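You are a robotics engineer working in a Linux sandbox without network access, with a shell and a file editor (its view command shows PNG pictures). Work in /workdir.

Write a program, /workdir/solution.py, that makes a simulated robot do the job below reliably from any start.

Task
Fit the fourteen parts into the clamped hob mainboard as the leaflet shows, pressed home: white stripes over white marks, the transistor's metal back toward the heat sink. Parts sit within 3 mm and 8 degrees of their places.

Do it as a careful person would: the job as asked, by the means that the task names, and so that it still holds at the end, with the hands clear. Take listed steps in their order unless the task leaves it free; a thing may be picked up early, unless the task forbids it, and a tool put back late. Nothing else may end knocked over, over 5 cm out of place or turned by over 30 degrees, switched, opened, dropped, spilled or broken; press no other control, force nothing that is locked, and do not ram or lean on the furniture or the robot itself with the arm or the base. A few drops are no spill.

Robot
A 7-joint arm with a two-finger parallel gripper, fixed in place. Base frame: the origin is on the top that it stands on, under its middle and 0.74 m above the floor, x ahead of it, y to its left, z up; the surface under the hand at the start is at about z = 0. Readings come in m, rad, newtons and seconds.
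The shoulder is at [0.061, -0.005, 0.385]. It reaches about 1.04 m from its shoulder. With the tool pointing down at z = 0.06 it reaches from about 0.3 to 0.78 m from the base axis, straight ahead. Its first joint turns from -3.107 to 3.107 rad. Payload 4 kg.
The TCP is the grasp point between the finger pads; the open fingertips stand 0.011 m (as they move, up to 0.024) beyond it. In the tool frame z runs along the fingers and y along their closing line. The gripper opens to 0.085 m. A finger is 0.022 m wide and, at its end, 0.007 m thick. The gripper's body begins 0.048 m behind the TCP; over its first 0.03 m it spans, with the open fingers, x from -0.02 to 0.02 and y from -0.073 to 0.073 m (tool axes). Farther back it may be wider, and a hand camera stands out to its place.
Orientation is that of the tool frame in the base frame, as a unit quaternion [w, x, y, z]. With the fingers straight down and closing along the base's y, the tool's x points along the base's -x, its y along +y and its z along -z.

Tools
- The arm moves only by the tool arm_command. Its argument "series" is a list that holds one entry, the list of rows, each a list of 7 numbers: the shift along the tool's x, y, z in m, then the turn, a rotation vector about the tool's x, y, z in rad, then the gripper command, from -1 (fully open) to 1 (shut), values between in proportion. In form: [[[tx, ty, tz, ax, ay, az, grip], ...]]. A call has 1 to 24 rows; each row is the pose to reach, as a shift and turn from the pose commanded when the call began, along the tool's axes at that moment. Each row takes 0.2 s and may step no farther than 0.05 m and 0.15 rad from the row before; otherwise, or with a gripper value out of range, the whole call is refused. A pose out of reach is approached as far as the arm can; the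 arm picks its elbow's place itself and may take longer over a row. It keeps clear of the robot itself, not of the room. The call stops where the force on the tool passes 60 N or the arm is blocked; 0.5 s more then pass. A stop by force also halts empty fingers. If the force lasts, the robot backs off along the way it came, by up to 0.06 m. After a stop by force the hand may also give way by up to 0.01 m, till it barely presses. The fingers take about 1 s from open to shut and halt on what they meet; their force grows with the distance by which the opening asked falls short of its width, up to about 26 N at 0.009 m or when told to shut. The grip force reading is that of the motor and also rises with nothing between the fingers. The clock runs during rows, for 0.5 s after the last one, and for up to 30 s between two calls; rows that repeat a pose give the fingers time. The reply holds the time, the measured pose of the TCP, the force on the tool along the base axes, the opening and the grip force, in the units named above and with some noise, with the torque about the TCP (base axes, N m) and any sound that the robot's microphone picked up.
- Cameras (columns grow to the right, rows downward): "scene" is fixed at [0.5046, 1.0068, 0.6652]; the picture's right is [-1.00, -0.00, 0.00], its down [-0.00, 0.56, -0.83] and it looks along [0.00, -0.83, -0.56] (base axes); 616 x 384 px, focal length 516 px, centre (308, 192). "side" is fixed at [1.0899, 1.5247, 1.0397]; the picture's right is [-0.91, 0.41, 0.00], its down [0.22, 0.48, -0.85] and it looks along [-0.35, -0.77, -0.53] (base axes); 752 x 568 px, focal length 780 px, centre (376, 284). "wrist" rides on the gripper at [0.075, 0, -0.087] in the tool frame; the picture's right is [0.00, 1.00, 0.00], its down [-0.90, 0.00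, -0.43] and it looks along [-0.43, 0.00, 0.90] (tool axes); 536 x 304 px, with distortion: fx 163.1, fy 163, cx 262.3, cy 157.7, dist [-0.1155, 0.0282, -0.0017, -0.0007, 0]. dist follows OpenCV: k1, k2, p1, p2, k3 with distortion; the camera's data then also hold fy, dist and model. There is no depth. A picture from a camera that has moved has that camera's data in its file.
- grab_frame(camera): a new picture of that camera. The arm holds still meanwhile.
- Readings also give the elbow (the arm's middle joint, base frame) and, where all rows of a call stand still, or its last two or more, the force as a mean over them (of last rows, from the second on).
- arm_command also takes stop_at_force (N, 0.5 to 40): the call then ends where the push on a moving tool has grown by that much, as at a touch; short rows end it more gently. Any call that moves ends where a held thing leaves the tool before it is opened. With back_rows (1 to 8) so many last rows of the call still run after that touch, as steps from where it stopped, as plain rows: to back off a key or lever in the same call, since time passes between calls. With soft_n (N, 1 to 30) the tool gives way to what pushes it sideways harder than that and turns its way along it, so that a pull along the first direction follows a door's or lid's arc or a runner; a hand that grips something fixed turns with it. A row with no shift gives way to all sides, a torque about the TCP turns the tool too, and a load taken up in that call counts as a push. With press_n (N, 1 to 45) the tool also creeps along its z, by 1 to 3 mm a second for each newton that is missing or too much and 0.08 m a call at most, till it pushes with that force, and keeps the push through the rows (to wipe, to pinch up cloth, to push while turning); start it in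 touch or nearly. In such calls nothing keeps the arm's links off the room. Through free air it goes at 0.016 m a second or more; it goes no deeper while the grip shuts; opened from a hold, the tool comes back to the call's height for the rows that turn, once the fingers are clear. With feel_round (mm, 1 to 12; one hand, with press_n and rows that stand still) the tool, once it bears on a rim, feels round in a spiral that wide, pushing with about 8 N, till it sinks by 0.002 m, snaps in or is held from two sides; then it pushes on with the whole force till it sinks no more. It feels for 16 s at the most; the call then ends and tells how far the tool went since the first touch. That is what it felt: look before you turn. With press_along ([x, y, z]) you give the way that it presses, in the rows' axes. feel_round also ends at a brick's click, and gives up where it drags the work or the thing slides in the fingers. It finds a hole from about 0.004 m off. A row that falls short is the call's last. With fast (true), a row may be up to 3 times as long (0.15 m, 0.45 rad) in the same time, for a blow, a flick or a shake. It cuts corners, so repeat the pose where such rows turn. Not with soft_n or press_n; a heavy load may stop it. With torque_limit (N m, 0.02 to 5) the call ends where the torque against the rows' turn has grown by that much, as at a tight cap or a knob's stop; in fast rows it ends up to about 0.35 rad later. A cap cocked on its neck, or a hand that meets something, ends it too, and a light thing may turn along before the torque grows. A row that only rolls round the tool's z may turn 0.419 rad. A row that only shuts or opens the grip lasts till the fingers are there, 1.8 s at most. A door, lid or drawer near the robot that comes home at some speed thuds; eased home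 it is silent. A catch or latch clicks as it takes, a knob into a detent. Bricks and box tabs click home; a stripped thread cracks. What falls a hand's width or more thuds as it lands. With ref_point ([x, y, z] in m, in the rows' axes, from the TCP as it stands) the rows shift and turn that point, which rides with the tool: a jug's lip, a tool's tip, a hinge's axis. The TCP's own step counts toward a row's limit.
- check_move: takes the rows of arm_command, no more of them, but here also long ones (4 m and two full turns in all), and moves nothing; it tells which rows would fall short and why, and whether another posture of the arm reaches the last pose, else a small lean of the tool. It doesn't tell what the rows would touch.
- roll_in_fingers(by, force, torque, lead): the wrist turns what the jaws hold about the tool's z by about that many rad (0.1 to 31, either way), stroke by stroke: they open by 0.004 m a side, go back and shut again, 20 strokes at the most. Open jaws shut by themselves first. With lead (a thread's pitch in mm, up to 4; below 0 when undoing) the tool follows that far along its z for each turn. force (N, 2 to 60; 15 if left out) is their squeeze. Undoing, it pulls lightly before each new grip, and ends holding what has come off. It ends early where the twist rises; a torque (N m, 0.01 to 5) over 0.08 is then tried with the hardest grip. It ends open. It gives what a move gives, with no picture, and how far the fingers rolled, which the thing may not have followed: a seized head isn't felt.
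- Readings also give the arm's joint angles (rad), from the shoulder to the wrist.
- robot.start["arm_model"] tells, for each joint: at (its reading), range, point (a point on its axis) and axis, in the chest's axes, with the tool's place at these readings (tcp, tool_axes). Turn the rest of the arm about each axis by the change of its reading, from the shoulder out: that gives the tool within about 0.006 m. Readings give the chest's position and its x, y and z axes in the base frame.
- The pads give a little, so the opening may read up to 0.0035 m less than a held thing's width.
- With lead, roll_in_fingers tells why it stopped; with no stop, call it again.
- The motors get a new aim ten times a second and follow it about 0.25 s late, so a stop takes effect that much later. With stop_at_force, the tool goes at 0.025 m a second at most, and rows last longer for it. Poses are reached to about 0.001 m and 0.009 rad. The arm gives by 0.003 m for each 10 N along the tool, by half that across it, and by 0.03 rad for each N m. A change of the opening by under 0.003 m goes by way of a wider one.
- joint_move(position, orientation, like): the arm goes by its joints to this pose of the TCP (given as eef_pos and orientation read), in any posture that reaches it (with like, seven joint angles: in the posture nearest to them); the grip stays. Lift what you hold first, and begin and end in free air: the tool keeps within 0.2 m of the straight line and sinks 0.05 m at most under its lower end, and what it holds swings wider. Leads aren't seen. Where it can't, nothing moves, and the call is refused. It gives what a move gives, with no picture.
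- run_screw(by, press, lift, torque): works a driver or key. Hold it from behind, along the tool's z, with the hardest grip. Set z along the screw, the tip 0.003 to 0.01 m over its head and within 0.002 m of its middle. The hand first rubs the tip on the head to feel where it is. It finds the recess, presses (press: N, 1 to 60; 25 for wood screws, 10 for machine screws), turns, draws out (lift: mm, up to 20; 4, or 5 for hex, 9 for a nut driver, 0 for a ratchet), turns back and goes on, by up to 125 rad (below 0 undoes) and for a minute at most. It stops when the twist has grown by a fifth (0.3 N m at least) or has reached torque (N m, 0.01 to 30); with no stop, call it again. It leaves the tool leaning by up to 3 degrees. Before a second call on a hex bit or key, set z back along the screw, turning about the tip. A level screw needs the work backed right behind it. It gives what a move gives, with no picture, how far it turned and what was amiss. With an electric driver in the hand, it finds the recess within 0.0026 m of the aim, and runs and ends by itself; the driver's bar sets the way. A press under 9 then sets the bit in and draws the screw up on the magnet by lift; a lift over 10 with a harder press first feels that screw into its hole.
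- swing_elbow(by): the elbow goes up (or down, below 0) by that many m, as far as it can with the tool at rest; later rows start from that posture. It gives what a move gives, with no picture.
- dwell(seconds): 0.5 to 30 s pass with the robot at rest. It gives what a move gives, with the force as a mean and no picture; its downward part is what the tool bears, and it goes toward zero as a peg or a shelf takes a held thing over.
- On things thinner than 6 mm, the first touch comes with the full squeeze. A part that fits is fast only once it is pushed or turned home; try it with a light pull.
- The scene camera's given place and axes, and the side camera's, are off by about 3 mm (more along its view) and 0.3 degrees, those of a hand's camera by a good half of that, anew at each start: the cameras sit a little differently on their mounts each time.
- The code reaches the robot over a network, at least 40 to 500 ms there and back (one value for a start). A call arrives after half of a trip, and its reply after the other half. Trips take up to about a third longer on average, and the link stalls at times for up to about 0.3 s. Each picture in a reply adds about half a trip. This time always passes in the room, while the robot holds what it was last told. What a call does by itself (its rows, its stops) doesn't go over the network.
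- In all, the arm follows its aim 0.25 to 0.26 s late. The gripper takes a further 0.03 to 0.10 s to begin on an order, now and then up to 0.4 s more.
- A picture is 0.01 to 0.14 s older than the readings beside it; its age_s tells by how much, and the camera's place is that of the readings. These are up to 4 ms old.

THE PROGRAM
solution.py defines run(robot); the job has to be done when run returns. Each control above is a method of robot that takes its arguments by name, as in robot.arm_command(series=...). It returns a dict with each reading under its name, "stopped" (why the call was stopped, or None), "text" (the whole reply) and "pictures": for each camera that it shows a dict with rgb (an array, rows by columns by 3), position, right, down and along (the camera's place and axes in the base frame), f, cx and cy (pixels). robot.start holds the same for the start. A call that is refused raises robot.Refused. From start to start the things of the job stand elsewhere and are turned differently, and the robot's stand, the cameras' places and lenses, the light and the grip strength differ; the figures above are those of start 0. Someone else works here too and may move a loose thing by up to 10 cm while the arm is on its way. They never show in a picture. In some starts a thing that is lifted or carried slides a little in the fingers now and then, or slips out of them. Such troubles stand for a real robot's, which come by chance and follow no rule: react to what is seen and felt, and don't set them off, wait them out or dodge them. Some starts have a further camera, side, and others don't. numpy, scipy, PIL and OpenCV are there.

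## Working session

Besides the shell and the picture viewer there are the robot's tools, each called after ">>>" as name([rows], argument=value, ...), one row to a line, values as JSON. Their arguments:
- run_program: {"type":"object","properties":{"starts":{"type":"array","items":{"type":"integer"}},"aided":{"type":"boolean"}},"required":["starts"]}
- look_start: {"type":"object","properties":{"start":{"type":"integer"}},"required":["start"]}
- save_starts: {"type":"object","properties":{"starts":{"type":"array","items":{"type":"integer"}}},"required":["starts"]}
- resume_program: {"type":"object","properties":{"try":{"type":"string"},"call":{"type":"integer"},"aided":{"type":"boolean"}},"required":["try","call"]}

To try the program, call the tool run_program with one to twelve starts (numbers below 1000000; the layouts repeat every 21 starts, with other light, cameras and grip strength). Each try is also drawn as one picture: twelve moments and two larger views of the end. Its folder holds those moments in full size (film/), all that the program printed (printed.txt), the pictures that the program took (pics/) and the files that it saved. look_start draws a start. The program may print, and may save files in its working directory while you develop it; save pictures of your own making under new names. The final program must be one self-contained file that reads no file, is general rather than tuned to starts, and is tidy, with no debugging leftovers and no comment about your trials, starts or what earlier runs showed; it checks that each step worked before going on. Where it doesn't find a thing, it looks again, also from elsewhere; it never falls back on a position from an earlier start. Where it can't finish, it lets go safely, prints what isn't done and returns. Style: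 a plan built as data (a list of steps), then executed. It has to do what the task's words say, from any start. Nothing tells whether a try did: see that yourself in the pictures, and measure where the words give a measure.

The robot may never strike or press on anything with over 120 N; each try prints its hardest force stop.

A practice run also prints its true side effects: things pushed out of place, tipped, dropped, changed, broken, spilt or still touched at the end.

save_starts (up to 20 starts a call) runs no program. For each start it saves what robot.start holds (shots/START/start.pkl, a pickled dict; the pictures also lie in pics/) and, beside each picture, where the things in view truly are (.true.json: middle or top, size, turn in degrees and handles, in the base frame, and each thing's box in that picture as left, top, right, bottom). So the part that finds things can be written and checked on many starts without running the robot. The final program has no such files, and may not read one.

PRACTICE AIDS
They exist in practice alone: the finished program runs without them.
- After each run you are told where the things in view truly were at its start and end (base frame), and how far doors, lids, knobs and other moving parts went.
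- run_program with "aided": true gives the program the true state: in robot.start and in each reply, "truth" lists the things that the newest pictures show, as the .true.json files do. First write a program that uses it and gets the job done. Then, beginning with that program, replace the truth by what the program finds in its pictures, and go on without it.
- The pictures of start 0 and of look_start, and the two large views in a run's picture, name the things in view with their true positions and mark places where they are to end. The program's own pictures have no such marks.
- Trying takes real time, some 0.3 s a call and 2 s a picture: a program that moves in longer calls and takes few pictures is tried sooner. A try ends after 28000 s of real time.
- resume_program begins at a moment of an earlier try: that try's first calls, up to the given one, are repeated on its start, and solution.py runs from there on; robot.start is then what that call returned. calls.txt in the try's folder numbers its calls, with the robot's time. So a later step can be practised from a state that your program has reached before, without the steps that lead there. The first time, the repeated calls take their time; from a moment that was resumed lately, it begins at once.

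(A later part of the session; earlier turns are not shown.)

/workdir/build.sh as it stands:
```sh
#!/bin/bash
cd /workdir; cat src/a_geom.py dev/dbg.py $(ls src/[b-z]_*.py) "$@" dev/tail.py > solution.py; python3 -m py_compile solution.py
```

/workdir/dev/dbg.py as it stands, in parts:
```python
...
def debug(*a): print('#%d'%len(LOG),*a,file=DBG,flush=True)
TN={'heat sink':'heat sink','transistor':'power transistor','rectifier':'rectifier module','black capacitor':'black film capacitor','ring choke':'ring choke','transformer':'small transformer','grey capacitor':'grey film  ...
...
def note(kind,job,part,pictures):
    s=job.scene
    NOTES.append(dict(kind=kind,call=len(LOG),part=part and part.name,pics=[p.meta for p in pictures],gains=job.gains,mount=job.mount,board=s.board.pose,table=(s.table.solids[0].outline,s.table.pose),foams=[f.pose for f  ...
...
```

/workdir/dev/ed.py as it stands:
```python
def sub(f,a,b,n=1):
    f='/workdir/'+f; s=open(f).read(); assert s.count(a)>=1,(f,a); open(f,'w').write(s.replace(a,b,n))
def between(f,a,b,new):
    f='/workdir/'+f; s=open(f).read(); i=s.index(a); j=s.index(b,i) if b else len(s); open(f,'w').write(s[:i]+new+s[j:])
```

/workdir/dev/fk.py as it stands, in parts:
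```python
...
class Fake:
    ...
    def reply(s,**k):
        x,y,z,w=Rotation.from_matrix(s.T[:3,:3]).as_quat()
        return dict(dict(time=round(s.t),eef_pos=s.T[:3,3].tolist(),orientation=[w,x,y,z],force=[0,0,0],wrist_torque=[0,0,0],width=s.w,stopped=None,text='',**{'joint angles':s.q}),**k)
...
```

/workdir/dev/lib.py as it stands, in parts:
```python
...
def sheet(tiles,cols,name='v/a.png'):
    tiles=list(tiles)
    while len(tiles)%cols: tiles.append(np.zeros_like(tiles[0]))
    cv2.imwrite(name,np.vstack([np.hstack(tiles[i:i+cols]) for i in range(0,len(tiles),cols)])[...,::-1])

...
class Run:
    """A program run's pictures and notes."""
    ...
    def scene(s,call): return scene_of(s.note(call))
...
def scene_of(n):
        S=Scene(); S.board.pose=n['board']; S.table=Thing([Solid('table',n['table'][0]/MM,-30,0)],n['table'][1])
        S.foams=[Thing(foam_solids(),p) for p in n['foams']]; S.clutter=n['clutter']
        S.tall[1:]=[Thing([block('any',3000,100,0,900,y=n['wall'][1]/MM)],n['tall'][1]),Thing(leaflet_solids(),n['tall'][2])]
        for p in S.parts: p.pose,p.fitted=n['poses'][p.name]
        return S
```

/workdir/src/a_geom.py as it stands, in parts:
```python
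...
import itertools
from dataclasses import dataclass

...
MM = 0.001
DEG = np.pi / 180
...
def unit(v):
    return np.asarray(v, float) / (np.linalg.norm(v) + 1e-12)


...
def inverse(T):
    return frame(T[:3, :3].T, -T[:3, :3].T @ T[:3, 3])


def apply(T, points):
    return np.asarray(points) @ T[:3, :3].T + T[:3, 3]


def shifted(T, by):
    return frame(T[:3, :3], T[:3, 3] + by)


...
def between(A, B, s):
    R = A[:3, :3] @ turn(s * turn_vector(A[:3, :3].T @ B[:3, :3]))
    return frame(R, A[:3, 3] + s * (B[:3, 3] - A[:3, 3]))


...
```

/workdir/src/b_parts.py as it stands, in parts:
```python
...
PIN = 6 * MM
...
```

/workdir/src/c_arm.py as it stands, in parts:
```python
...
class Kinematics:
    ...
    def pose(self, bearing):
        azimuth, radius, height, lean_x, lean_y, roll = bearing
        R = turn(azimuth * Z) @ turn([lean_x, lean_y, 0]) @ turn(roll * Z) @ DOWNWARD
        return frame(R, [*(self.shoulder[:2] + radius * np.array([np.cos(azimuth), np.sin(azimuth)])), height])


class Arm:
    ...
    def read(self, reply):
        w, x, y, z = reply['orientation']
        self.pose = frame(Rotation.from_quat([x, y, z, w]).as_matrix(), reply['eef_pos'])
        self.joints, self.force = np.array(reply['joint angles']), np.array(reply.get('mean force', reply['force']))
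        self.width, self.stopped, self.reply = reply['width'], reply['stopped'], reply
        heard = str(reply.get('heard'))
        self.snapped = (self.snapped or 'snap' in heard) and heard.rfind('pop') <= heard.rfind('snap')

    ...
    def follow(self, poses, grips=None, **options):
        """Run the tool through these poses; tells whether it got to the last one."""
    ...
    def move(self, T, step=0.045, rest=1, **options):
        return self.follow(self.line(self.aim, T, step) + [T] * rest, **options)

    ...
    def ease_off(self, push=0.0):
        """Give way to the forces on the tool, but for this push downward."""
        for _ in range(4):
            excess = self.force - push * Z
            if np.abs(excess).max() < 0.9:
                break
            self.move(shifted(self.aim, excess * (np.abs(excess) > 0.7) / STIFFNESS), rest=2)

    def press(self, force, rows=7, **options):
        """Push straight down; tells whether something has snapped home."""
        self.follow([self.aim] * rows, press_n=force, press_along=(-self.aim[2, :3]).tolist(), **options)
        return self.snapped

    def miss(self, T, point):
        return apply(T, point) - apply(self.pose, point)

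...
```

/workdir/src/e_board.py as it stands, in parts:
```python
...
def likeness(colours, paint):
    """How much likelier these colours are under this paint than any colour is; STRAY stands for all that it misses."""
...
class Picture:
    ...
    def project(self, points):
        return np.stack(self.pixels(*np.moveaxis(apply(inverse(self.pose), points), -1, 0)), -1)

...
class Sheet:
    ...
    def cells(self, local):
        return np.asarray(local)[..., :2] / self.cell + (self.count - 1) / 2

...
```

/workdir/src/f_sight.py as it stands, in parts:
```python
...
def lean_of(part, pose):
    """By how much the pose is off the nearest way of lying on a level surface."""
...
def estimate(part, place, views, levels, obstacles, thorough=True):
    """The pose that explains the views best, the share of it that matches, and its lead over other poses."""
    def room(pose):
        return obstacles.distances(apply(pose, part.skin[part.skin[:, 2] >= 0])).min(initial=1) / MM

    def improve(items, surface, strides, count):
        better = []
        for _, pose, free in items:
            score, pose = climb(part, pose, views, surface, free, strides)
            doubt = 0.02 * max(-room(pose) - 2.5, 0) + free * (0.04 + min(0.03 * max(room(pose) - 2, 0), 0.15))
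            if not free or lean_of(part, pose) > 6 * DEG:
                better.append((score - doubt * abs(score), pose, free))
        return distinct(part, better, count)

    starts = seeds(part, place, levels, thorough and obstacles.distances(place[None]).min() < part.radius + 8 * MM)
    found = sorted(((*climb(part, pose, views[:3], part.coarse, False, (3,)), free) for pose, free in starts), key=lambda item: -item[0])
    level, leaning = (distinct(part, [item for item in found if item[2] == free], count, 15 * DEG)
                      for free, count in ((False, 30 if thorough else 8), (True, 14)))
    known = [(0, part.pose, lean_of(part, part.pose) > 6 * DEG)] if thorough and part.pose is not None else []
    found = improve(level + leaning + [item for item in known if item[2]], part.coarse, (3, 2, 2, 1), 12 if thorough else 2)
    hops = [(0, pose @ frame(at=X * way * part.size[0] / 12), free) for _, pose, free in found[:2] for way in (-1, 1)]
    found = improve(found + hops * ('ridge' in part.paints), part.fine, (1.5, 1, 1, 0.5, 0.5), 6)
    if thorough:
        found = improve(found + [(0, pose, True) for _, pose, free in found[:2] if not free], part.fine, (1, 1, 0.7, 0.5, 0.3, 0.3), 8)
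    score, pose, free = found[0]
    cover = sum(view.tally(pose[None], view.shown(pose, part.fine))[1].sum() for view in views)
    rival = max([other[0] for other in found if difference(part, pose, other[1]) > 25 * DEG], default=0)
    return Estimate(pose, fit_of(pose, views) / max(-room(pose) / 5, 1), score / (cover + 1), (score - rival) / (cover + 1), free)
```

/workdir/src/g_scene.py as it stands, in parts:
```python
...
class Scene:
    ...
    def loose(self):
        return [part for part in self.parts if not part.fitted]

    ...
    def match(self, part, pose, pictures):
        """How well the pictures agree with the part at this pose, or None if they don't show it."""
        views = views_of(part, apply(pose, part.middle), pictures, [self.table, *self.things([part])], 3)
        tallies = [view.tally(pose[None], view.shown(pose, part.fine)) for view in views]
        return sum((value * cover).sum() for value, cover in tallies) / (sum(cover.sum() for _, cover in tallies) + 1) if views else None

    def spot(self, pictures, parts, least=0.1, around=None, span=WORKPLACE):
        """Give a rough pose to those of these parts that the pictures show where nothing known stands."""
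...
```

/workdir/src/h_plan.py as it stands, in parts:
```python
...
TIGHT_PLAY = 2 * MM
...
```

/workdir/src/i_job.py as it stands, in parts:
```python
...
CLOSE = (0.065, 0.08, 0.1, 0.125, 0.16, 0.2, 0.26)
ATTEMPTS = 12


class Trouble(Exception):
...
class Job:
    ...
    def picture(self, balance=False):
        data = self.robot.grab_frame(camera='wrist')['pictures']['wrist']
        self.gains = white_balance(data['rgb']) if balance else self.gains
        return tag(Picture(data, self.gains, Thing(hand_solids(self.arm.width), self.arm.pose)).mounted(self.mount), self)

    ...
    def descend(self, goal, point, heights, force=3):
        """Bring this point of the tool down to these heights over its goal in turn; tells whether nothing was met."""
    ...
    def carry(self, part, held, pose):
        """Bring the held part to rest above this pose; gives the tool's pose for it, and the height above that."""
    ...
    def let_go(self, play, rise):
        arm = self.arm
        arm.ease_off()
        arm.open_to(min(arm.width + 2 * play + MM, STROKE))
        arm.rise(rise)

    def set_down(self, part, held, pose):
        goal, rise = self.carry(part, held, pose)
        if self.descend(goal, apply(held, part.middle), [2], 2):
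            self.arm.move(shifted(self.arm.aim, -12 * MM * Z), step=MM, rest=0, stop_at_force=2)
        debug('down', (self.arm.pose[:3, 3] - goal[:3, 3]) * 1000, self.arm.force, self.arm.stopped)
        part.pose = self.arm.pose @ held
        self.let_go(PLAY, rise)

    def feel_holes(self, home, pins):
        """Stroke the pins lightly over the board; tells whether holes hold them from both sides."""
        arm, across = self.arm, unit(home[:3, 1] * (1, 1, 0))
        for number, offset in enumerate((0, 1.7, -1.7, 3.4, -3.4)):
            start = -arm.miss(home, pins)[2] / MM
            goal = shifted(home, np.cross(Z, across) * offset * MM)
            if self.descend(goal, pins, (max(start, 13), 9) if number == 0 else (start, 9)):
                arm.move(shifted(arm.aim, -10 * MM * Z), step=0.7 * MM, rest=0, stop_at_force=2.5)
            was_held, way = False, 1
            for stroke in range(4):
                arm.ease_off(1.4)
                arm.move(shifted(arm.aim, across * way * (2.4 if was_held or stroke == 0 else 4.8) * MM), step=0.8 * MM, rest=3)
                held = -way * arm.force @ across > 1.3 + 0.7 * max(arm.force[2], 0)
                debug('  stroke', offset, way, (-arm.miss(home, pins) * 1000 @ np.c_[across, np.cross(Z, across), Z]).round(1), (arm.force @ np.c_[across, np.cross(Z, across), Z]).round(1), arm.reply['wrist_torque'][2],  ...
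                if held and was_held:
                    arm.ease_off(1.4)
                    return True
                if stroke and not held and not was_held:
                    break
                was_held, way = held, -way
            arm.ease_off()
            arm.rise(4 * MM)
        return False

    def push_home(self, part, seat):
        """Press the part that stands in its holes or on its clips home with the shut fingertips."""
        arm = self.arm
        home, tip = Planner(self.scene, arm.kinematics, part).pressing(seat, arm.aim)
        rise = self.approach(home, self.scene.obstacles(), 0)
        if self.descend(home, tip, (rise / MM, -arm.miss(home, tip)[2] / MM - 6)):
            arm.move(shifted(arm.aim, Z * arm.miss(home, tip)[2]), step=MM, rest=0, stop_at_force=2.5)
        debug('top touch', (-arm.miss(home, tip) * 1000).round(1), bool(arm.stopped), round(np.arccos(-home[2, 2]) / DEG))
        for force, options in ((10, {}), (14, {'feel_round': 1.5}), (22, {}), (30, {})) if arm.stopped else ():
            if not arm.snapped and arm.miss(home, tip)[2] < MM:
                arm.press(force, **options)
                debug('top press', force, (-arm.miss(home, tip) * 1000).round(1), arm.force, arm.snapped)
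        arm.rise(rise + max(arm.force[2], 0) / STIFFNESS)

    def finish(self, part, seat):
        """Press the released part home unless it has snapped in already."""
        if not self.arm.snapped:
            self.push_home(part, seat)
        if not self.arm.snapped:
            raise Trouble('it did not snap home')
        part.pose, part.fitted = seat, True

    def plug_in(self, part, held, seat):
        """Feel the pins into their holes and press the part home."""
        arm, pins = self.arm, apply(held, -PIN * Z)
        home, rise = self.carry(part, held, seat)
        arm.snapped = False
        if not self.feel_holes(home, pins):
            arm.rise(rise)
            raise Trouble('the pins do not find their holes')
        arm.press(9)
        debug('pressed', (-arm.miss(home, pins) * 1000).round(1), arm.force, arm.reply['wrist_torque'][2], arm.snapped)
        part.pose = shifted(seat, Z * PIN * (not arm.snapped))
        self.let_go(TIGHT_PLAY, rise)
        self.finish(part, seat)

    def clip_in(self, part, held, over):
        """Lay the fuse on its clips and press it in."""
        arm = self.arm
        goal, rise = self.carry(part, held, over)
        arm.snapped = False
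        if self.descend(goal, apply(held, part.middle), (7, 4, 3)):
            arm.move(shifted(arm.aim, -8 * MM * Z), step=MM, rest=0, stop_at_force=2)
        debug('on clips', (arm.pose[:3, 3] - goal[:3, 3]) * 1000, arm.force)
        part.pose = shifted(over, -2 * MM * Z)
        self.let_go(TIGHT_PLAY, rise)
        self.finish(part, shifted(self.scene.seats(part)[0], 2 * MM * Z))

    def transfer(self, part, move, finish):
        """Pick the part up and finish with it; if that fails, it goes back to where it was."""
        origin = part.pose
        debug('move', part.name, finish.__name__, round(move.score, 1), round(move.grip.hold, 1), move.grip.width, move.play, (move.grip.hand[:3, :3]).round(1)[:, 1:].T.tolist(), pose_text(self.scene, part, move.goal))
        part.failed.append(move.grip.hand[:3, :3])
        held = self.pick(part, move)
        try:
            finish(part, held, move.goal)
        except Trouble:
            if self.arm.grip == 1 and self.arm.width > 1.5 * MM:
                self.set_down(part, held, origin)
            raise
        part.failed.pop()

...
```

```bash
cd /workdir && cp -r src old/src5 && python3 - <<'E'
exec(open('dev/ed.py').read())
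sub('src/f_sight.py',"lean_of(part, part.pose) > 6 * DEG)] if","bool(lean_of(part, part.pose) > 6 * DEG))] if")
between('src/c_arm.py','    def press(self','    def miss(',"""    def press(self, force, rows=7, shift=0 * Z, **options):
        \"\"\"Push straight down, moving sideways by this shift; tells whether something has snapped home.\"\"\"
        self.follow([shifted(self.aim, shift)] * rows, press_n=force, press_along=(-self.aim[2, :3]).tolist(), **options)
        return self.snapped

""")
between('src/i_job.py','    def feel_holes(','    def push_home(','''    def slide(self, way, reach):
        """Slide the pins lightly over the board for this far; tells whether they sink or are held up before that."""
        arm = self.arm
        start, level = arm.pose[:3, 3] @ way, arm.pose[2, 3]
        for _ in range(4 + int(reach / MM)):
            arm.press(LIGHT_PUSH, 4, 1.1 * MM * way)
            level = max(level, arm.pose[2, 3])
            debug('  slide', (-arm.miss(*self.dbg[:2]) * 1000 @ self.dbg[2]).round(1), (arm.force @ self.dbg[2]).round(1), arm.reply['wrist_torque'][2])
            if level - arm.pose[2, 3] > 0.9 * MM or -arm.force @ way > 1.6 + 0.45 * arm.force[2]:
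                return True
            if arm.pose[:3, 3] @ way - start > reach:
                break
        return False

    def caught(self, across):
        """Press on the pins; tells whether they snap home, or stand in holes that hold them from both sides."""
        arm = self.arm
        arm.ease_off(LIGHT_PUSH)
        arm.press(9)
        debug('pressed', (-arm.miss(*self.dbg[:2]) * 1000 @ self.dbg[2]).round(1), (arm.force @ self.dbg[2]).round(1), arm.reply['wrist_torque'][2], arm.snapped)
        if not arm.snapped:
            arm.ease_off(LIGHT_PUSH)
        return arm.snapped or self.slide(across, 1.8 * MM) and self.slide(-across, 2.6 * MM)

    def feel_holes(self, home, pins, firm):
        """Set the pins down where their holes should be, and feel round for them; tells whether they are in."""
        arm, across = self.arm, unit(home[:3, 1] * (1, 1, 0))
        ahead = np.cross(Z, across)
        self.dbg = home, pins, np.c_[across, ahead, Z]
        if self.descend(home, pins, (max(-arm.miss(home, pins)[2] / MM, 13), 9)):
            arm.move(shifted(arm.aim, -10 * MM * Z), step=0.7 * MM, rest=0, stop_at_force=2.5)
        debug('touch', (-arm.miss(*self.dbg[:2]) * 1000 @ self.dbg[2]).round(1), bool(arm.stopped))
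        if firm and (arm.press(9) or arm.press(12, 3, feel_round=4)):
            debug('firm', (-arm.miss(*self.dbg[:2]) * 1000 @ self.dbg[2]).round(1), arm.reply['text'].split('time:')[0][:150])
            return True
        if self.caught(across):
            return True
        for place in (0 * ahead, 4 * MM * ahead, -4 * MM * ahead):
            way = (arm.miss(home, pins) + place) * (1, 1, 0)
            if self.slide(unit(way), np.linalg.norm(way) - 0.5 * MM) and self.caught(across):
                return True
        return False

''')
between('src/i_job.py','    def plug_in(','    def clip_in(','''    def plug_in(self, part, held, move):
        """Feel the pins into their holes and press the part home."""
        arm, seat, pins = self.arm, move.goal, apply(held, -PIN * Z)
        home, rise = self.carry(part, held, seat)
        inhand(self, part, held)
        arm.snapped = False
        if not self.feel_holes(home, pins, move.grip.hold > 2.2):
            arm.ease_off()
            arm.rise(rise)
            inhand(self, part, held)
            raise Trouble('the pins do not find their holes')
        part.pose = shifted(seat, Z * PIN * (not arm.snapped))
        self.let_go(TIGHT_PLAY, rise)
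        self.finish(part, seat)

''')
sub('src/i_job.py','''    def clip_in(self, part, held, over):
        """Lay the fuse on its clips and press it in."""
        arm = self.arm
''','''    def clip_in(self, part, held, move):
        """Lay the fuse on its clips and press it in."""
        arm, over = self.arm, move.goal
''')
sub('src/i_job.py','''    def set_down(self, part, held, pose):
        goal, rise = self.carry(part, held, pose)''','''    def set_down(self, part, held, move):
        goal, rise = self.carry(part, held, move.goal)''')
sub('src/i_job.py',"finish(part, held, move.goal)","finish(part, held, move)")
sub('src/i_job.py',"self.set_down(part, held, origin)","self.set_down(part, held, replace(move, goal=origin))")
sub('src/a_geom.py',"import dataclass","import dataclass, replace")
sub('src/i_job.py',"ATTEMPTS = 12\n","ATTEMPTS = 12\nLIGHT_PUSH = 2.5\n")
open('dev/dbg.py','a').write('''
def inhand(job,part,held):
    if 'Fake' in str(type(job.robot)): return
    TRUTH.pop(TN[part.name],None); p=job.picture(); T=job.arm.pose@held; t=TRUTH.get(TN[part.name])
    note('inhand',job,part,[p]); NOTES[-1]['held']=held
    if t is not None:
        a=unit(job.arm.pose[:3,1]*(1,1,0)); M=np.c_[a,np.cross(Z,a),Z]
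        debug('inhand',part.name,((t['centre']-apply(T,part.centre))*1000@M).round(1),'dyaw',round((t['yaw']-np.arctan2(T[1,0],T[0,0])/DEG+90)%180-90),'tilt',t['tilt'],'toolz',(job.arm.pose[:3,2]@M).round(1),'match',job.scene.match(part,T,[p]))
''')
E
./build.sh; dev/v.sh 013_start12 112 340 "descend" | head -40;  dev/v.sh 013_start2 596 700 "descend" | head -40
```

```text
#117 inspect transistor 3 (0.54,0.57,0.071,False,'at [-317.1,-4.6,24.5] up [0,0,1] yaw 0','ERR [0.3,-0.9,-0.5] dyaw 0 tilt 0/0')
#117 move transistor plug_in 12.0 3.5 0.016 0.004 [[1,0,0],[0,0,-1]] at [-82,23,30.5] up [0,0,1] yaw 0
#120 hover 0.541 0.024 0.024
#125 shut 0.016 0.016 [ 0.246 -0.234 0.265] [-0.25 0.14 0.1 ]
#127 STOP stopped in row 12: the held thing left the tool [0.2,-0.4,-0.8]
#127 SHORT [-1.23 0.88 -0.56 1.81 0.72 0.66 -1.33] time: 332.2
#129 TROUBLE it slipped out of the fingers
#143 inspect transistor 3 (0.56,0.92,0.122,False,'at [-204.7,42.1,16.5] up [0,-1,0] yaw 16','ERR [1,-0.6,-0.5] dyaw 0 tilt 89/90')
#143 move transistor set_down 7.9 3.9 0.016 0.004 [[1,0,0],[0,1,0]] at [-165,-225,2.5] up [0,-1,0] yaw 30
#146 hover 0.730 0.024 0.024
#150 shut 0.015 0.016 [ 0.263 0.146 -0.334] [ 0. 0.06 -0.07]
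#154 down [-0.209 -0.123 0.4 ] [-0.2 -0.1 1.7] touch
#164 inspect transistor 3 (0.46,0.78,0.102,False,'at [-164.4,-225.2,2.5] up [0,-1,0] yaw 28','ERR [0.3,0.5,-0.5] dyaw -1 tilt 89/90')
#164 move transistor plug_in 7.2 1.0 0.016 0.004 [[1,0,0],[0,0.6,-0.8]] at [-82,23,30.5] up [0,0,1] yaw 0
#167 hover 0.678 0.024 0.024
#171 shut 0.016 0.016 [0.074 0.283 0.184] [-0.02 -0.03 0.26]
#173 STOP stopped in row 19: the held thing left the tool [-0.9,0.2,0.6]
#173 SHORT [-0.71 0.7 -0.01 2.16 -0.3 0.02 -0.71] time: 470.8
#175 TROUBLE it slipped out of the fingers
#219 errors [('transistor','ERR [-296.1,-265.9,10.5] d'),('transformer','ERR [-804.6,107.8,-4.5] dy'),('buzzer','ERR [412,14.2,0] dyaw ')]
#219 SURVEY 569.4 10 [] 47
#230 inspect transistor 3 (0.51,0.26,0.01,False,'at [145.2,137.1,10.5] up [0,0,-1] yaw 85','ERR [-300.1,-265.3,10.5] dyaw -1 tilt 179/90')
#238 inspect transistor 5 (0.43,0.22,0.003,False,'at [144.9,138.3,10.5] up [0,0,-1] yaw 96','ERR [-299.8,-266.5,10.5] dyaw 9 tilt 179/90')
#238 TROUBLE it is not where it seemed to be
#254 inspect transistor 3 (0.1,0.16,0.005,True,'at [40.1,72,11.2] up [0.92,0.36,0.17] yaw 116','ERR [-192,-200.1,7.7] dyaw 29 tilt 80/90')
#254 TROUBLE it is not where it seemed to be
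#274 inspect transistor 3 (0.53,0.3,0.068,False,'at [145.4,137.9,10.5] up [0,0,-1] yaw 97','ERR [-300.3,-266.1,10.5] dyaw 10 tilt 179/90')
#280 inspect transistor 5 (0.41,0.25,0.014,False,'at [145.2,137.8,10.5] up [0,0,-1] yaw 97','ERR [-300.1,-266,10.5] dyaw 10 tilt 180/90')
#280 move transistor set_down 2.2 1.0 0.016 0.004 [[1,0,0],[0,0.7,0.7]] at [165,105,2.5] up [0,-1,0] yaw 120
#284 hover 0.333 0.024 0.024
#289 shut 0.016 0.016 [-0.043 -0.647 -0.446] [ 0.23 -0.01 -0.11]
#294 down [-0.376 -0.154 2.052] [ 1. -0.1 0.2] touch
#304 inspect transistor 3 (0.46,0.33,0.018,False,'at [171.1,108.1,2.5] up [0,-1,0] yaw -57','ERR [-323.4,-234.7,-0.5] dyaw 215 tilt 89/90')
#309 inspect transistor 5 (0.45,0.26,0.021,True,'at [169.5,107.6,7.3] up [0.2,-0.92,0.33] yaw 120','ERR [-326.7,-237.4,3.3] dyaw 33 tilt 70/90')
#309 move transistor set_down 7.3 3.5 0.016 0.004 [[-1,0,0],[0,0.9,-0.3]] at [-231,-80.4,14.2] up [0,-0.53,0.85] yaw 0
#312 hover 0.258 0.023 0.024
#317 shut 0.016 0.016 [ 0.634 -0.781 -0.290] [ 0.03 -0.08 0.82]
#323 down [-1.016 1.813 6.525] [-0.5 1.3 0.6] touch
#596 top press 10 [-0.4 -0.6 -0.3] [-0.87 0.64 7.44] True
#606 inspect relay 3 (0,0,0,False,'at [-111.4,54.3,8] up [0,1,0] yaw -117','ERR [279.7,-124.8,-12] dyaw 232 tilt 89/0')
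#606 TROUBLE it is not where it seemed to be
#619 NOWAY 0
#619 NO TRAVEL [ 0.130 -0.281 0. ] [0. 0. 1.] None
#624 NOWAY 0
#624 NO TRAVEL [-0.169 -0.131 0. ] [0. 0. 1.] None
#640 DETOUR 2 0.11 [-0.59 1.11 -0. 1.17 0.32 0.93 -1.97] [-1.02 0.64 -0. 1.97 -0. 0.53 -1.33]
#647 DETOUR 1 0.14 [-1.79 0.57 -0.03 2.15 0.05 0.41 -0.64] [-2.27 0.87 -0. 1.86 0.15 0.15 -0.23]
#661 errors []
#661 SURVEY 1745.9 10 [] 19
#672 inspect relay 3 (0.61,0.73,0.016,True,'at [170.2,-72.8,22.7] up [-0.12,-0.04,0.99] yaw 9','ERR [1.2,1.4,-0.3] dyaw 0 tilt 6/0')
#672 move relay set_down 6.0 3.2 0.016 0.004 [[0,-1,0],[-0.6,0,-0.8]] at [-315,-165,9.5] up [1,0,0] yaw 90
#672 NOWAY 5
#672 TROUBLE the arm finds no way there
#672 DETOUR 3 0.14 [-2.4 1.3 -0.95 2.15 -1.93 -1.34 2.47] [-2.19 0.78 0. 2.38 0. -0.02 2.59]
```

```bash
cd /workdir && cat dev/lib.py | head -60; grep -n "spot" runs/013_start12/debug.txt | awk -F: '$1>0' | sed -n '15,60p' | cut -c1-260; sed -n 1,75p src/e_board.py
```

```text
import sys,pickle,glob,time,os
os.environ['OPENBLAS_NUM_THREADS']='1'; os.environ['OMP_NUM_THREADS']='1'
for f in sorted(glob.glob('/workdir/src/[a-z]_*.py')): exec(compile(open(f).read(),f,'exec'))
cv2.setNumThreads(1)
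np.set_printoptions(precision=4,suppress=True,linewidth=200,legacy='1.25')
exec([l for l in open('/workdir/dev/dbg.py') if l.startswith('TN')][0])
def debug(*a): pass
RUNS=sorted(glob.glob('/workdir/runs/00[89]_*'),key=lambda r:int(r.split('start')[1])%21)
def load(run):
    L=pickle.load(open(run+'/log.pkl','rb')); gains=white_balance(np.vstack([e['pic']['rgb'] for e in L[:2]]))
    for e in L: e['P']=Picture(e['pic'],gains,Thing(hand_solids(e['width']),e['tool']))
    return L
def truth_of(L,name,i):
    for e in L[i::-1]+L[i:]:
        for t in e['truth']:
            if t['name']==name: return t
def scenery(L,board):
    out=[Thing(board_solids(),board)]; seen=[]
    for e in L:
        for t in e['truth']:
            if 'pink' in t['name'] and not any(np.linalg.norm(np.subtract(t['centre'],s))<0.05 for s in seen):
                seen.append(t['centre']); out.append(Thing([block('pink',190,146,0,14)],frame(turn(t['yaw']*DEG*Z),(*t['centre'][:2],board[2,3]-0.02))))
            if t['name']=='leaflet' and abs(apply(inverse(board),t['centre'])[0])<0.2 and not any(np.linalg.norm(np.subtract(t['centre'],s))<0.05 for s in seen):
                seen.append(t['centre']); out.append(Thing([Solid('any',[(-96,0),(96,0),(39,265)],-210,210,0)],frame(turn(t['yaw']*DEG*Z),(*t['centre'][:2],board[2,3]-0.02))))
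    return out
def overlay(P,part,pose,size=200,others=[]):
    c=apply(pose,part.centre); v=c-P.pose[:3,3]; z=unit(v); x=unit(np.cross(z,Z)) if z[2]>-0.99 else unit(np.cross(z,X)); y=np.cross(z,x)
    s=Sheet(frame(np.stack([x,y,z],1),c),(2.6*part.radius,)*2,2.6*part.radius/size)
    im=np.clip(255*(np.nan_to_num(P.sample(s.points))/200).clip(0)**0.75,0,255).astype(np.uint8)
    eye=apply(inverse(pose),P.pose[:3,3]); h=part.cast(eye,apply(inverse(pose),s.points.reshape(-1,3))-eye)
    lab=np.where(np.isfinite(h.min(0)),np.array([part.paints.index(q.paint) for q in part.solids])[h.argmin(0)]+1,0).reshape(size,size).astype(np.uint8)
    edge=(cv2.dilate(lab,np.ones((2,2)))!=cv2.erode(lab,np.ones((2,2)))); im[edge]=im[edge]*0.4+np.array([255,0,255])*0.6
    return im
def sheet(tiles,cols,name='v/a.png'):
    tiles=list(tiles)
    while len(tiles)%cols: tiles.append(np.zeros_like(tiles[0]))
    cv2.imwrite(name,np.vstack([np.hstack(tiles[i:i+cols]) for i in range(0,len(tiles),cols)])[...,::-1])

exec(''.join(l for l in open('/workdir/dev/dbg.py') if l.startswith('def pose_text')))

def note(*a): pass
def truth_text(*a): return ''
def truth_off(*a): return 0
def tag(p,j): return p

import json
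class Run:
    """A program run's pictures and notes."""
    def __init__(s,name):
        s.L,s.N=pickle.load(open(f'/workdir/runs/{name}/log.pkl','rb'))
        fs=sorted(glob.glob(f'/workdir/runs/{name}/pics/*_wrist.png'),key=lambda f:int(f.split('/')[-1].split('_')[0]))[1:]
        s.files=dict(zip([i+1 for i,(n,k,r) in enumerate(s.L) if n=='grab_frame'],fs)); s.start=int(name.split('start')[1])
    def state(s,call):
        r=[r for n,k,r in s.L[:call] if 'eef_pos' in r][-1]; w,x,y,z=r['orientation']
        return frame(Rotation.from_quat([x,y,z,w]).as_matrix(),r['eef_pos']),r['width']
    def note(s,call): return ([n for n in s.N if n['call']<=call] or s.N[:1])[-1]
    def picture(s,call):
        call=min(s.files,key=lambda c:abs(c-call)); n=s.note(call); f=s.files[call]; d=json.load(open(f[:-3]+'json')); d['rgb']=cv2.imread(f)[...,::-1]
        T,w=s.state(call); return Picture(d,n['gains'],Thing(hand_solids(w),T)).mounted(n['mount'])
    def scene(s,call): return scene_of(s.note(call))
45:#65 spot yellow capacitor []
46:#65 spot blue can []
47:#65 spot purple can []
48:#65 spot ring choke []
49:#65 spot transformer []
50:#65 spot control card []
51:#65 spot black capacitor []
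52:#65 spot grey capacitor []
53:#65 spot rectifier []
54:#65 spot relay []
55:#65 spot transistor []
56:#65 spot buzzer []
57:#65 spot fuse []
82:#117 spot yellow capacitor []
83:#117 spot blue can []
84:#117 spot purple can []
85:#117 spot ring choke []
86:#117 spot transformer []
87:#117 spot control card []
88:#117 spot black capacitor []
89:#117 spot rectifier []
90:#117 spot relay []
91:#117 spot buzzer []
92:#117 spot fuse []
116:#135 spot transistor [(0.75, 0.66, 0.82, 0.34, [-0.202, 0.031])]
121:#143 spot yellow capacitor []
122:#143 spot blue can []
123:#143 spot purple can []
124:#143 spot ring choke []
125:#143 spot transformer []
126:#143 spot control card []
127:#143 spot black capacitor []
128:#143 spot grey capacitor []
129:#143 spot rectifier []
130:#143 spot relay []
131:#143 spot buzzer []
132:#143 spot fuse []
148:#164 spot yellow capacitor []
149:#164 spot blue can []
150:#164 spot ring choke []
151:#164 spot transformer []
152:#164 spot control card []
153:#164 spot black capacitor []
154:#164 spot grey capacitor []
155:#164 spot rectifier []
156:#164 spot relay []


# ---------------------------------------------------------------- pictures and the board

TABLE_GREEN = np.array([78, 116, 100], np.float32)
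PAINTS = {  # colour beside that green, and the spreads of hue and of brightness
    'black': ((27, 27, 26), 0.045, 0.7), 'grey': ((80, 83, 84), 0.02, 0.55), 'white': ((135, 137, 130), 0.02, 0.55),
    'metal': ((80, 83, 77), 0.035, 0.6), 'brown': ((31, 24, 22), 0.04, 0.6), 'yellow': ((144, 123, 30), 0.05, 0.5),
    'copper': ((88, 60, 20), 0.09, 0.5), 'red': ((105, 35, 29), 0.08, 0.5), 'green': ((24, 62, 31), 0.07, 0.5),
    'brass': ((85, 68, 31), 0.07, 0.5), 'purple': ((68, 41, 94), 0.05, 0.5), 'blue': ((32, 54, 110), 0.06, 0.5),
}
BACKDROPS = {
    'table': ((60, 89, 76), 0.012, 0.55), 'pink': ((135, 92, 102), 0.02, 0.45), 'orange': ((142, 104, 42), 0.04, 0.4),
    'slate': ((52, 54, 55), 0.025, 0.6), 'shade': ((44, 34, 36), 0.035, 0.6),
}
STRAY = 0.15


def likeness(colours, paint):
    """How much likelier these colours are under this paint than any colour is; STRAY stands for all that it misses."""
    if paint not in PAINTS | BACKDROPS:
        return np.ones(colours.shape[:-1], np.float32)
    colour, hue, brightness = (PAINTS | BACKDROPS)[paint]
    level = np.maximum(colours @ unit(colour).astype(np.float32), 1)
    spread = hue + 1.2 / level
    misfit = ((colours ** 2).sum(-1) / level ** 2 - 1) / spread ** 2 + (np.log(level / np.linalg.norm(colour)) / brightness) ** 2
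    return STRAY + 0.15 / (spread ** 2 * brightness) / (1 + np.maximum(misfit, 0) / 5) ** 4


def contrast(likely, otherwise):
    return np.tanh(0.3 * np.log(likely / otherwise))


def purities(colours, behind):
    """For each paint, how far these colours may be taken for it rather than for another paint or the backdrop."""
    likely = {paint: likeness(colours, paint) for paint in PAINTS}
    best = np.maximum(np.max(list(likely.values()), 0) / 4, behind)
    return {paint: np.maximum(value - behind, 0) / (value + best) for paint, value in likely.items()}


def white_balance(rgb):
    """The gains that bring the table in this picture to its standard green."""
    pixels = rgb.reshape(-1, 3).astype(np.float32)
    red, green, blue = pixels.T
    greenish = (green > 1.25 * red) & (green < 2 * red) & (green > 0.95 * blue) & (green < 1.5 * blue) & (green > 45)
    return TABLE_GREEN / np.median(pixels[greenish], 0) if greenish.sum() > 2000 else np.ones(3, np.float32)


@functools.lru_cache
def pixel_rays(shape, focal, centre, distortion):
    pixels = np.stack(np.meshgrid(np.arange(shape[1]), np.arange(shape[0])), -1).astype(float)
    matrix = np.array([[focal[0], 0, centre[0]], [0, focal[1], centre[1]], [0, 0, 1]])
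    flat = cv2.undistortPointsIter(pixels.reshape(-1, 1, 2), matrix, np.array(distortion), None, None, (1, 30, 0))
    rays = np.dstack([flat.reshape(*shape, 2), np.ones(shape)])
    return (rays / np.linalg.norm(rays, axis=-1, keepdims=True)).astype(np.float32)


class Picture:
    def __init__(self, data, gains, hand=None):
        self.rgb, self.hand = (data['rgb'] * gains).astype(np.float32), [hand] if hand else []
        axes = Rotation.from_matrix(np.stack([data['right'], data['down'], data['along']], 1)).as_matrix()
        self.given = self.pose = frame(axes, data['position'])
        self.focal, self.centre = (data['f'], data.get('fy', data['f'])), (data['cx'], data['cy'])
        self.distortion = tuple(map(float, data.get('dist', np.zeros(5))))
        self.rays = pixel_rays(self.rgb.shape[:2], self.focal, self.centre, self.distortion)

    def mounted(self, mount):
        """Correct the camera's given place by a shift and a turn in its own axes."""
        self.pose = self.given @ frame(turn(mount[3:]), mount[:3])
        return self

    def pixels(self, x, y, z):
        """The columns and rows of points given in the camera's axes."""
        ahead = (z > 0) & (x * x + y * y < 7 * z * z)
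        x, y = (value / np.where(ahead, z, np.inf) for value in (x, y))
```

```bash
cd /workdir && sed -n 60,100p dev/lib.py; cat dev/pics.py; grep "^#1[78][0-9]\|^#219" runs/013_start12/debug.txt | grep -v travel | cut -c1-250; python3 dev/pics.py 013_start12 177,179,181,216
```

```text
    def scene(s,call): return scene_of(s.note(call))
def layout(k):
    n=pickle.load(open(f'/workdir/v/scene{k}.pkl','rb')); return scene_of(n),n['start']
def scene_of(n):
        S=Scene(); S.board.pose=n['board']; S.table=Thing([Solid('table',n['table'][0]/MM,-30,0)],n['table'][1])
        S.foams=[Thing(foam_solids(),p) for p in n['foams']]; S.clutter=n['clutter']
        S.tall[1:]=[Thing([block('any',3000,100,0,900,y=n['wall'][1]/MM)],n['tall'][1]),Thing(leaflet_solids(),n['tall'][2])]
        for p in S.parts: p.pose,p.fitted=n['poses'][p.name]
        return S
import sys,glob,cv2,numpy as np
# pics.py RUN n1,n2,.. [crop x0 y0 x1 y1] [scale] [cols]
run=sys.argv[1]; have={int(f.split('/')[-1].split('_')[0]):f for f in glob.glob(f'/workdir/runs/{run}/pics/*_wrist.png')}
import pickle
L,N=pickle.load(open(f'/workdir/runs/{run}/log.pkl','rb')); have=dict(zip([i+1 for i,(n,k,r) in enumerate(L) if n=='grab_frame'],[have[k] for k in sorted(have) if k>0]))
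a=list(map(float,sys.argv[3:])); x0,y0,x1,y1=map(int,a[:4]) if a else (0,0,536,304); sc=a[4] if len(a)>4 else 1; cols=int(a[5]) if len(a)>5 else 2
T=[]
for n in map(int,sys.argv[2].split(',')):
    k=min(have,key=lambda m:abs(m-n)); im=cv2.imread(have[k])[y0:y1,x0:x1]; im=(255*(im/220.).clip(0,1)**0.75).astype(np.uint8)
    im=cv2.resize(im,None,fx=sc,fy=sc,interpolation=cv2.INTER_CUBIC); cv2.putText(im,str(k),(3,14),0,0.5,(0,255,255),1); T.append(im)
while len(T)%cols: T.append(0*T[0])
cv2.imwrite('/workdir/v/a.png',np.vstack([np.hstack(T[i:i+cols]) for i in range(0,len(T),cols)]))
#170   descend 0 [-0.3 -0.2 -0.3] 0.007 True
#171 shut 0.016 0.016 [0.0747 0.2836 0.1849] [-0.02 -0.03  0.26]
#173 STOP stopped in row 19: the held thing left the tool; the commanded pose is now the measured one [-0.9, 0.2, 0.6]
#173 SHORT [-0.71  0.7  -0.01  2.16 -0.3   0.02 -0.71] time: 470.8
#175 TROUBLE it slipped out of the fingers
#175 ===== transistor 473.5
#181 spot transistor []
#219 map 0.8 [-0.025   0.2665  0.    ] 2
#219 spot yellow capacitor [(0.53, 0.91, 0.81, 0.67, [0.035, 0.09]), (0.26, 0.5, 0.21, 0.26, [-0.104, 0.132])]
#219 spot blue can [(0.4, 0.77, 0.61, 0.57, [-0.047, -0.106])]
#219 spot purple can [(0.52, 0.73, 0.57, 0.55, [-0.177, -0.159])]
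#219 spot ring choke [(0.33, 0.56, 0.46, 0.53, [-0.085, 0.113]), (0.12, 0.2, 0.08, 0.3, [0.486, 0.055]), (0.12, 0.47, 0.12, 0.44, [0.534, 0.006]), (0.12, 0.18, 0.08, 0.29, [0.489, 0.045]), (0.11, 0.15, 0.06, 0.29, [0.513, 0.016])]
#219 spot transformer [(0.13, 0.07, 0.03, 0.15, [0.49, 0.049]), (0.12, 0.09, 0.03, 0.17, [0.499, 0.096]), (0.12, 0.32, 0.04, 0.18, [0.524, 0.012]), (0.11, 0.09, 0.03, 0.15, [0.493, 0.035]), (0.11, 0.16, 0.03, 0.16, [0.502, 0.028])]
#219 spot control card [(0.42, 0.59, 1.01, 0.46, [0.301, 0.009])]
#219 spot black capacitor [(0.49, 0.53, 0.44, 0.53, [0.235, 0.245]), (0.27, 0.47, 0.17, 0.22, [-0.385, 0.041])]
#219 spot grey capacitor [(0.49, 0.75, 0.66, 0.63, [-0.369, 0.053]), (0.28, -0.02, 0.06, 0.21, [0.179, 0.036])]
#219 spot rectifier [(0.83, 0.65, 1.18, 0.5, [0.297, -0.045])]
#219 spot relay [(0.57, 0.5, 0.4, 0.5, [-0.151, -0.136]), (0.56, 0.87, 0.72, 0.62, [0.171, 0.036]), (0.4, -0.01, 0.07, 0.24, [0.238, 0.141]), (0.22, 0.45, 0.17, 0.23, [-0.08, 0.056])]
#219 spot transistor [(0.25, 0.34, 0.22, 0.34, [0.141, 0.138])]
#219 spot buzzer [(0.22, 0.33, 0.1, 0.15, [-0.27, 0.122])]
#219 spot fuse [(0.6, 0.53, 0.28, 0.34, [-0.153, -0.129]), (0.47, 0.76, 0.59, 0.56, [0.239, 0.137])]
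#219    errors [('transistor', 'ERR [-296.1, -265.9, 10.5] d'), ('transformer', 'ERR [-804.6, 107.8, -4.5] dy'), ('buzzer', 'ERR [412.0, 14.2, 0.0] dyaw ')]
#219 SURVEY 569.4 10 [] 47
```

View /workdir/v/a.png

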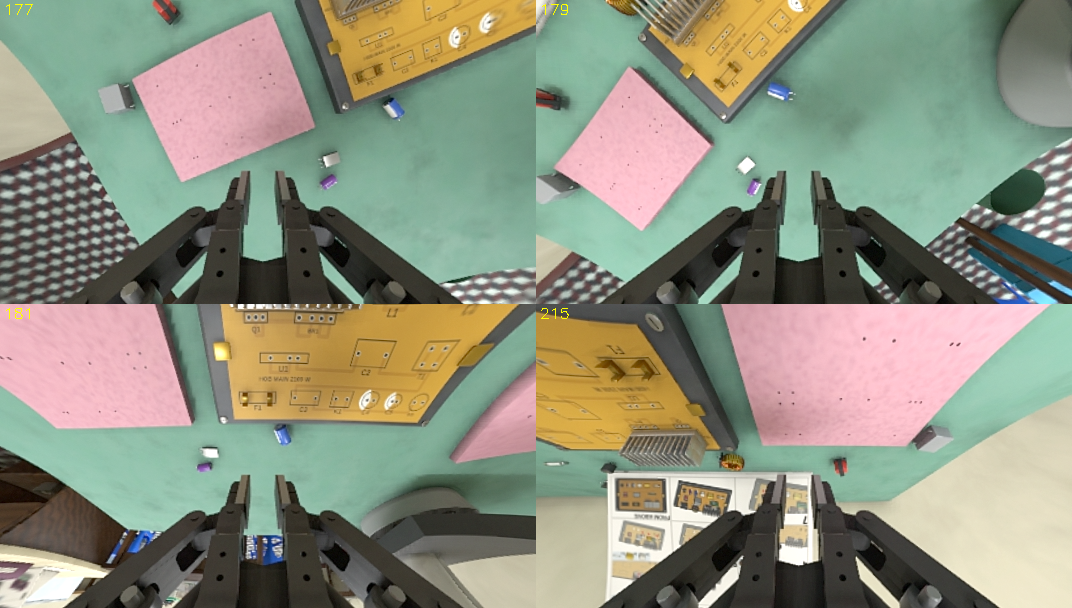

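```bash
cd /workdir && cat dev/sv.py; python3 - <<'E'
exec(open('dev/lib.py').read())
R=Run('013_start12'); n=[n for n in R.N if n['kind']=='survey'][1]; S=scene_of(n); S0=scene_of([n for n in R.N if n['kind']=='survey'][0])
P=[R.picture(m[0]) for m in n['pics']]+[R.picture(c) for c in (177,179,181)]
tiles=[]
for name,place in (('transistor',np.array([0.435,-0.204,0.003])),('transformer',np.array([0.553,-0.452,0.014]))):
    for p in P:
        px=p.project(place)
        if 15<px[0]<520 and 15<px[1]<290:
            x,y=px.astype(int); im=(255*(p.rgb[y-14:y+14,x-14:x+14]/220).clip(0,1)**0.75).astype(np.uint8)
            tiles.append(cv2.resize(im,(140,140),interpolation=cv2.INTER_CUBIC)); print(name,round(np.linalg.norm(p.pose[:3,3]-place),2),p.rgb[y-1:y+2,x-1:x+2].mean((0,1)).round())
sheet(tiles,8)
E
```

```text
exec(open('/workdir/dev/lib.py').read())
from multiprocessing import Pool
def one(name):
    R=Run(name); n=[n for n in R.N if n['kind']=='survey'][0]; S=scene_of(n); pics=[R.picture(m[0]) for m in n['pics']][-10:]
    tr=[t for _,_,r in R.L[:n['call']] for t in r.get('truth',[]) if 'pink' in t['name']]; o=[]
    for f in S.foams:
        t=min(tr,key=lambda t:np.linalg.norm(f.pose[:2,3]-t['centre'][:2])); o.append(((f.pose[:2,3]-t['centre'][:2])*1000).round(1).tolist()+[round((np.arctan2(f.pose[1,0],f.pose[0,0])/DEG-t['yaw']+90)%180-90,1)])
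    for p in S.parts: p.pose=None
    S.spot(pics)
    return name,o,[(p.name,None if p.pose is None else round(1000*e)) for p in S.parts if TN[p.name] in n['truth'] and (p.pose is None or (e:=np.linalg.norm(apply(p.pose,p.centre)-n['truth'][TN[p.name]]['centre']))>0.008)]
with Pool(2) as pool:
    for o in pool.imap(one,[d.split('/')[-1] for a in sys.argv[1:] for d in sorted(glob.glob(f'/workdir/runs/{a}*'))]): print(*o,flush=True)
transistor 0.53 [72. 72. 62.]
transistor 0.46 [207. 205. 209.]
transistor 0.24 [215. 212. 216.]
transistor 0.3 [93. 92. 82.]
transistor 0.45 [28. 29. 24.]
transistor 0.34 [216. 219. 223.]
transistor 0.56 [57. 70. 62.]
transistor 0.24 [118. 119. 116.]
transistor 0.23 [216. 217. 220.]
transistor 0.25 [206. 207. 209.]
transformer 0.44 [126.  55.  52.]
transformer 0.25 [100.  67.  69.]
transformer 0.26 [36. 31. 30.]
transformer 0.71 [70. 63. 57.]
```

View /workdir/v/a.png

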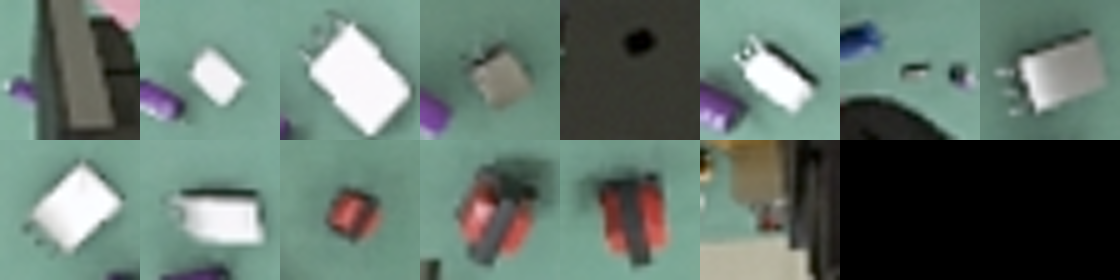

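```bash
cd /workdir && cat > /tmp/t.py <<'E'
exec(open('dev/lib.py').read())
R=Run('013_start12'); n=[n for n in R.N if n['kind']=='survey'][1]; S=scene_of(n)
P=[R.picture(m[0]) for m in n['pics']][-10:]
for p in S.loose(): p.pose=None
old=S.pick_out
def po(part,pictures,sheet,evidence,prior,ground,least):
    if part.name=='transformer':
        x,y=sheet.cells(apply(inverse(sheet.pose),np.array([[0.553,-0.452,0]]))).round().astype(int)[0]
        print(evidence[y-6:y+7,x-6:x+7].round(2),prior[y,x])
S.pick_out=po
S.spot(P,S.loose())
for p in P:
    px=p.project(np.array([0.553,-0.452,0.014]))
    if 15<px[0]<520 and 15<px[1]<290:
        x,y=px.astype(int); print(p.rgb[y,x-7:x+8:2].round().astype(int).tolist()); print(likeness(p.rgb[y,x-7:x+8:2],'red').round(1))
print(n['gains'])
E
python3 /tmp/t.py
```

```text
[[0.   0.   0.   0.   0.   0.   0.   0.   0.   0.   0.   0.   0.  ]
 [0.   0.   0.   0.   0.   0.   0.13 0.24 0.12 0.   0.   0.   0.  ]
 [0.   0.   0.   0.   0.   0.14 0.31 0.37 0.31 0.   0.   0.01 0.01]
 [0.   0.   0.   0.   0.02 0.28 0.11 0.18 0.04 0.   0.01 0.35 0.37]
 [0.   0.   0.   0.   0.09 0.1  0.   0.   0.   0.   0.1  0.42 0.4 ]
 [0.   0.   0.   0.   0.27 0.25 0.   0.   0.   0.   0.2  0.43 0.27]
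 [0.   0.   0.   0.03 0.58 0.51 0.39 0.   0.   0.03 0.41 0.44 0.12]
 [0.   0.   0.   0.19 0.31 0.4  0.01 0.   0.01 0.1  0.43 0.36 0.02]
 [0.   0.   0.05 0.21 0.22 0.07 0.   0.   0.12 0.19 0.18 0.04 0.  ]
 [0.   0.   0.13 0.21 0.21 0.06 0.   0.03 0.2  0.18 0.01 0.   0.  ]
 [0.   0.01 0.21 0.21 0.2  0.03 0.   0.1  0.22 0.13 0.   0.   0.  ]
 [0.   0.03 0.2  0.2  0.13 0.   0.   0.17 0.21 0.03 0.   0.   0.  ]
 [0.   0.1  0.2  0.2  0.05 0.   0.   0.2  0.2  0.   0.   0.   0.  ]] 1.0
[[59, 69, 60], [98, 53, 49], [192, 120, 121], [155, 99, 102], [64, 52, 54], [53, 52, 54], [70, 41, 39], [74, 47, 39]]
[0.2 1.5 0.2 0.2 0.2 0.2 0.6 0.6]
[[78, 95, 81], [68, 33, 26], [62, 26, 23], [33, 32, 32], [43, 28, 27], [120, 40, 37], [120, 38, 31], [103, 107, 94]]
[ 0.2  5.8  8.2  0.2  0.3 32.6 34.1  0.2]
[[86, 119, 104], [85, 111, 97], [73, 81, 71], [53, 47, 41], [75, 71, 66], [47, 47, 42], [20, 21, 19], [31, 30, 27]]
[0.2 0.2 0.2 0.2 0.2 0.2 0.2 0.2]
[0.8478 0.8593 0.885 ]
```

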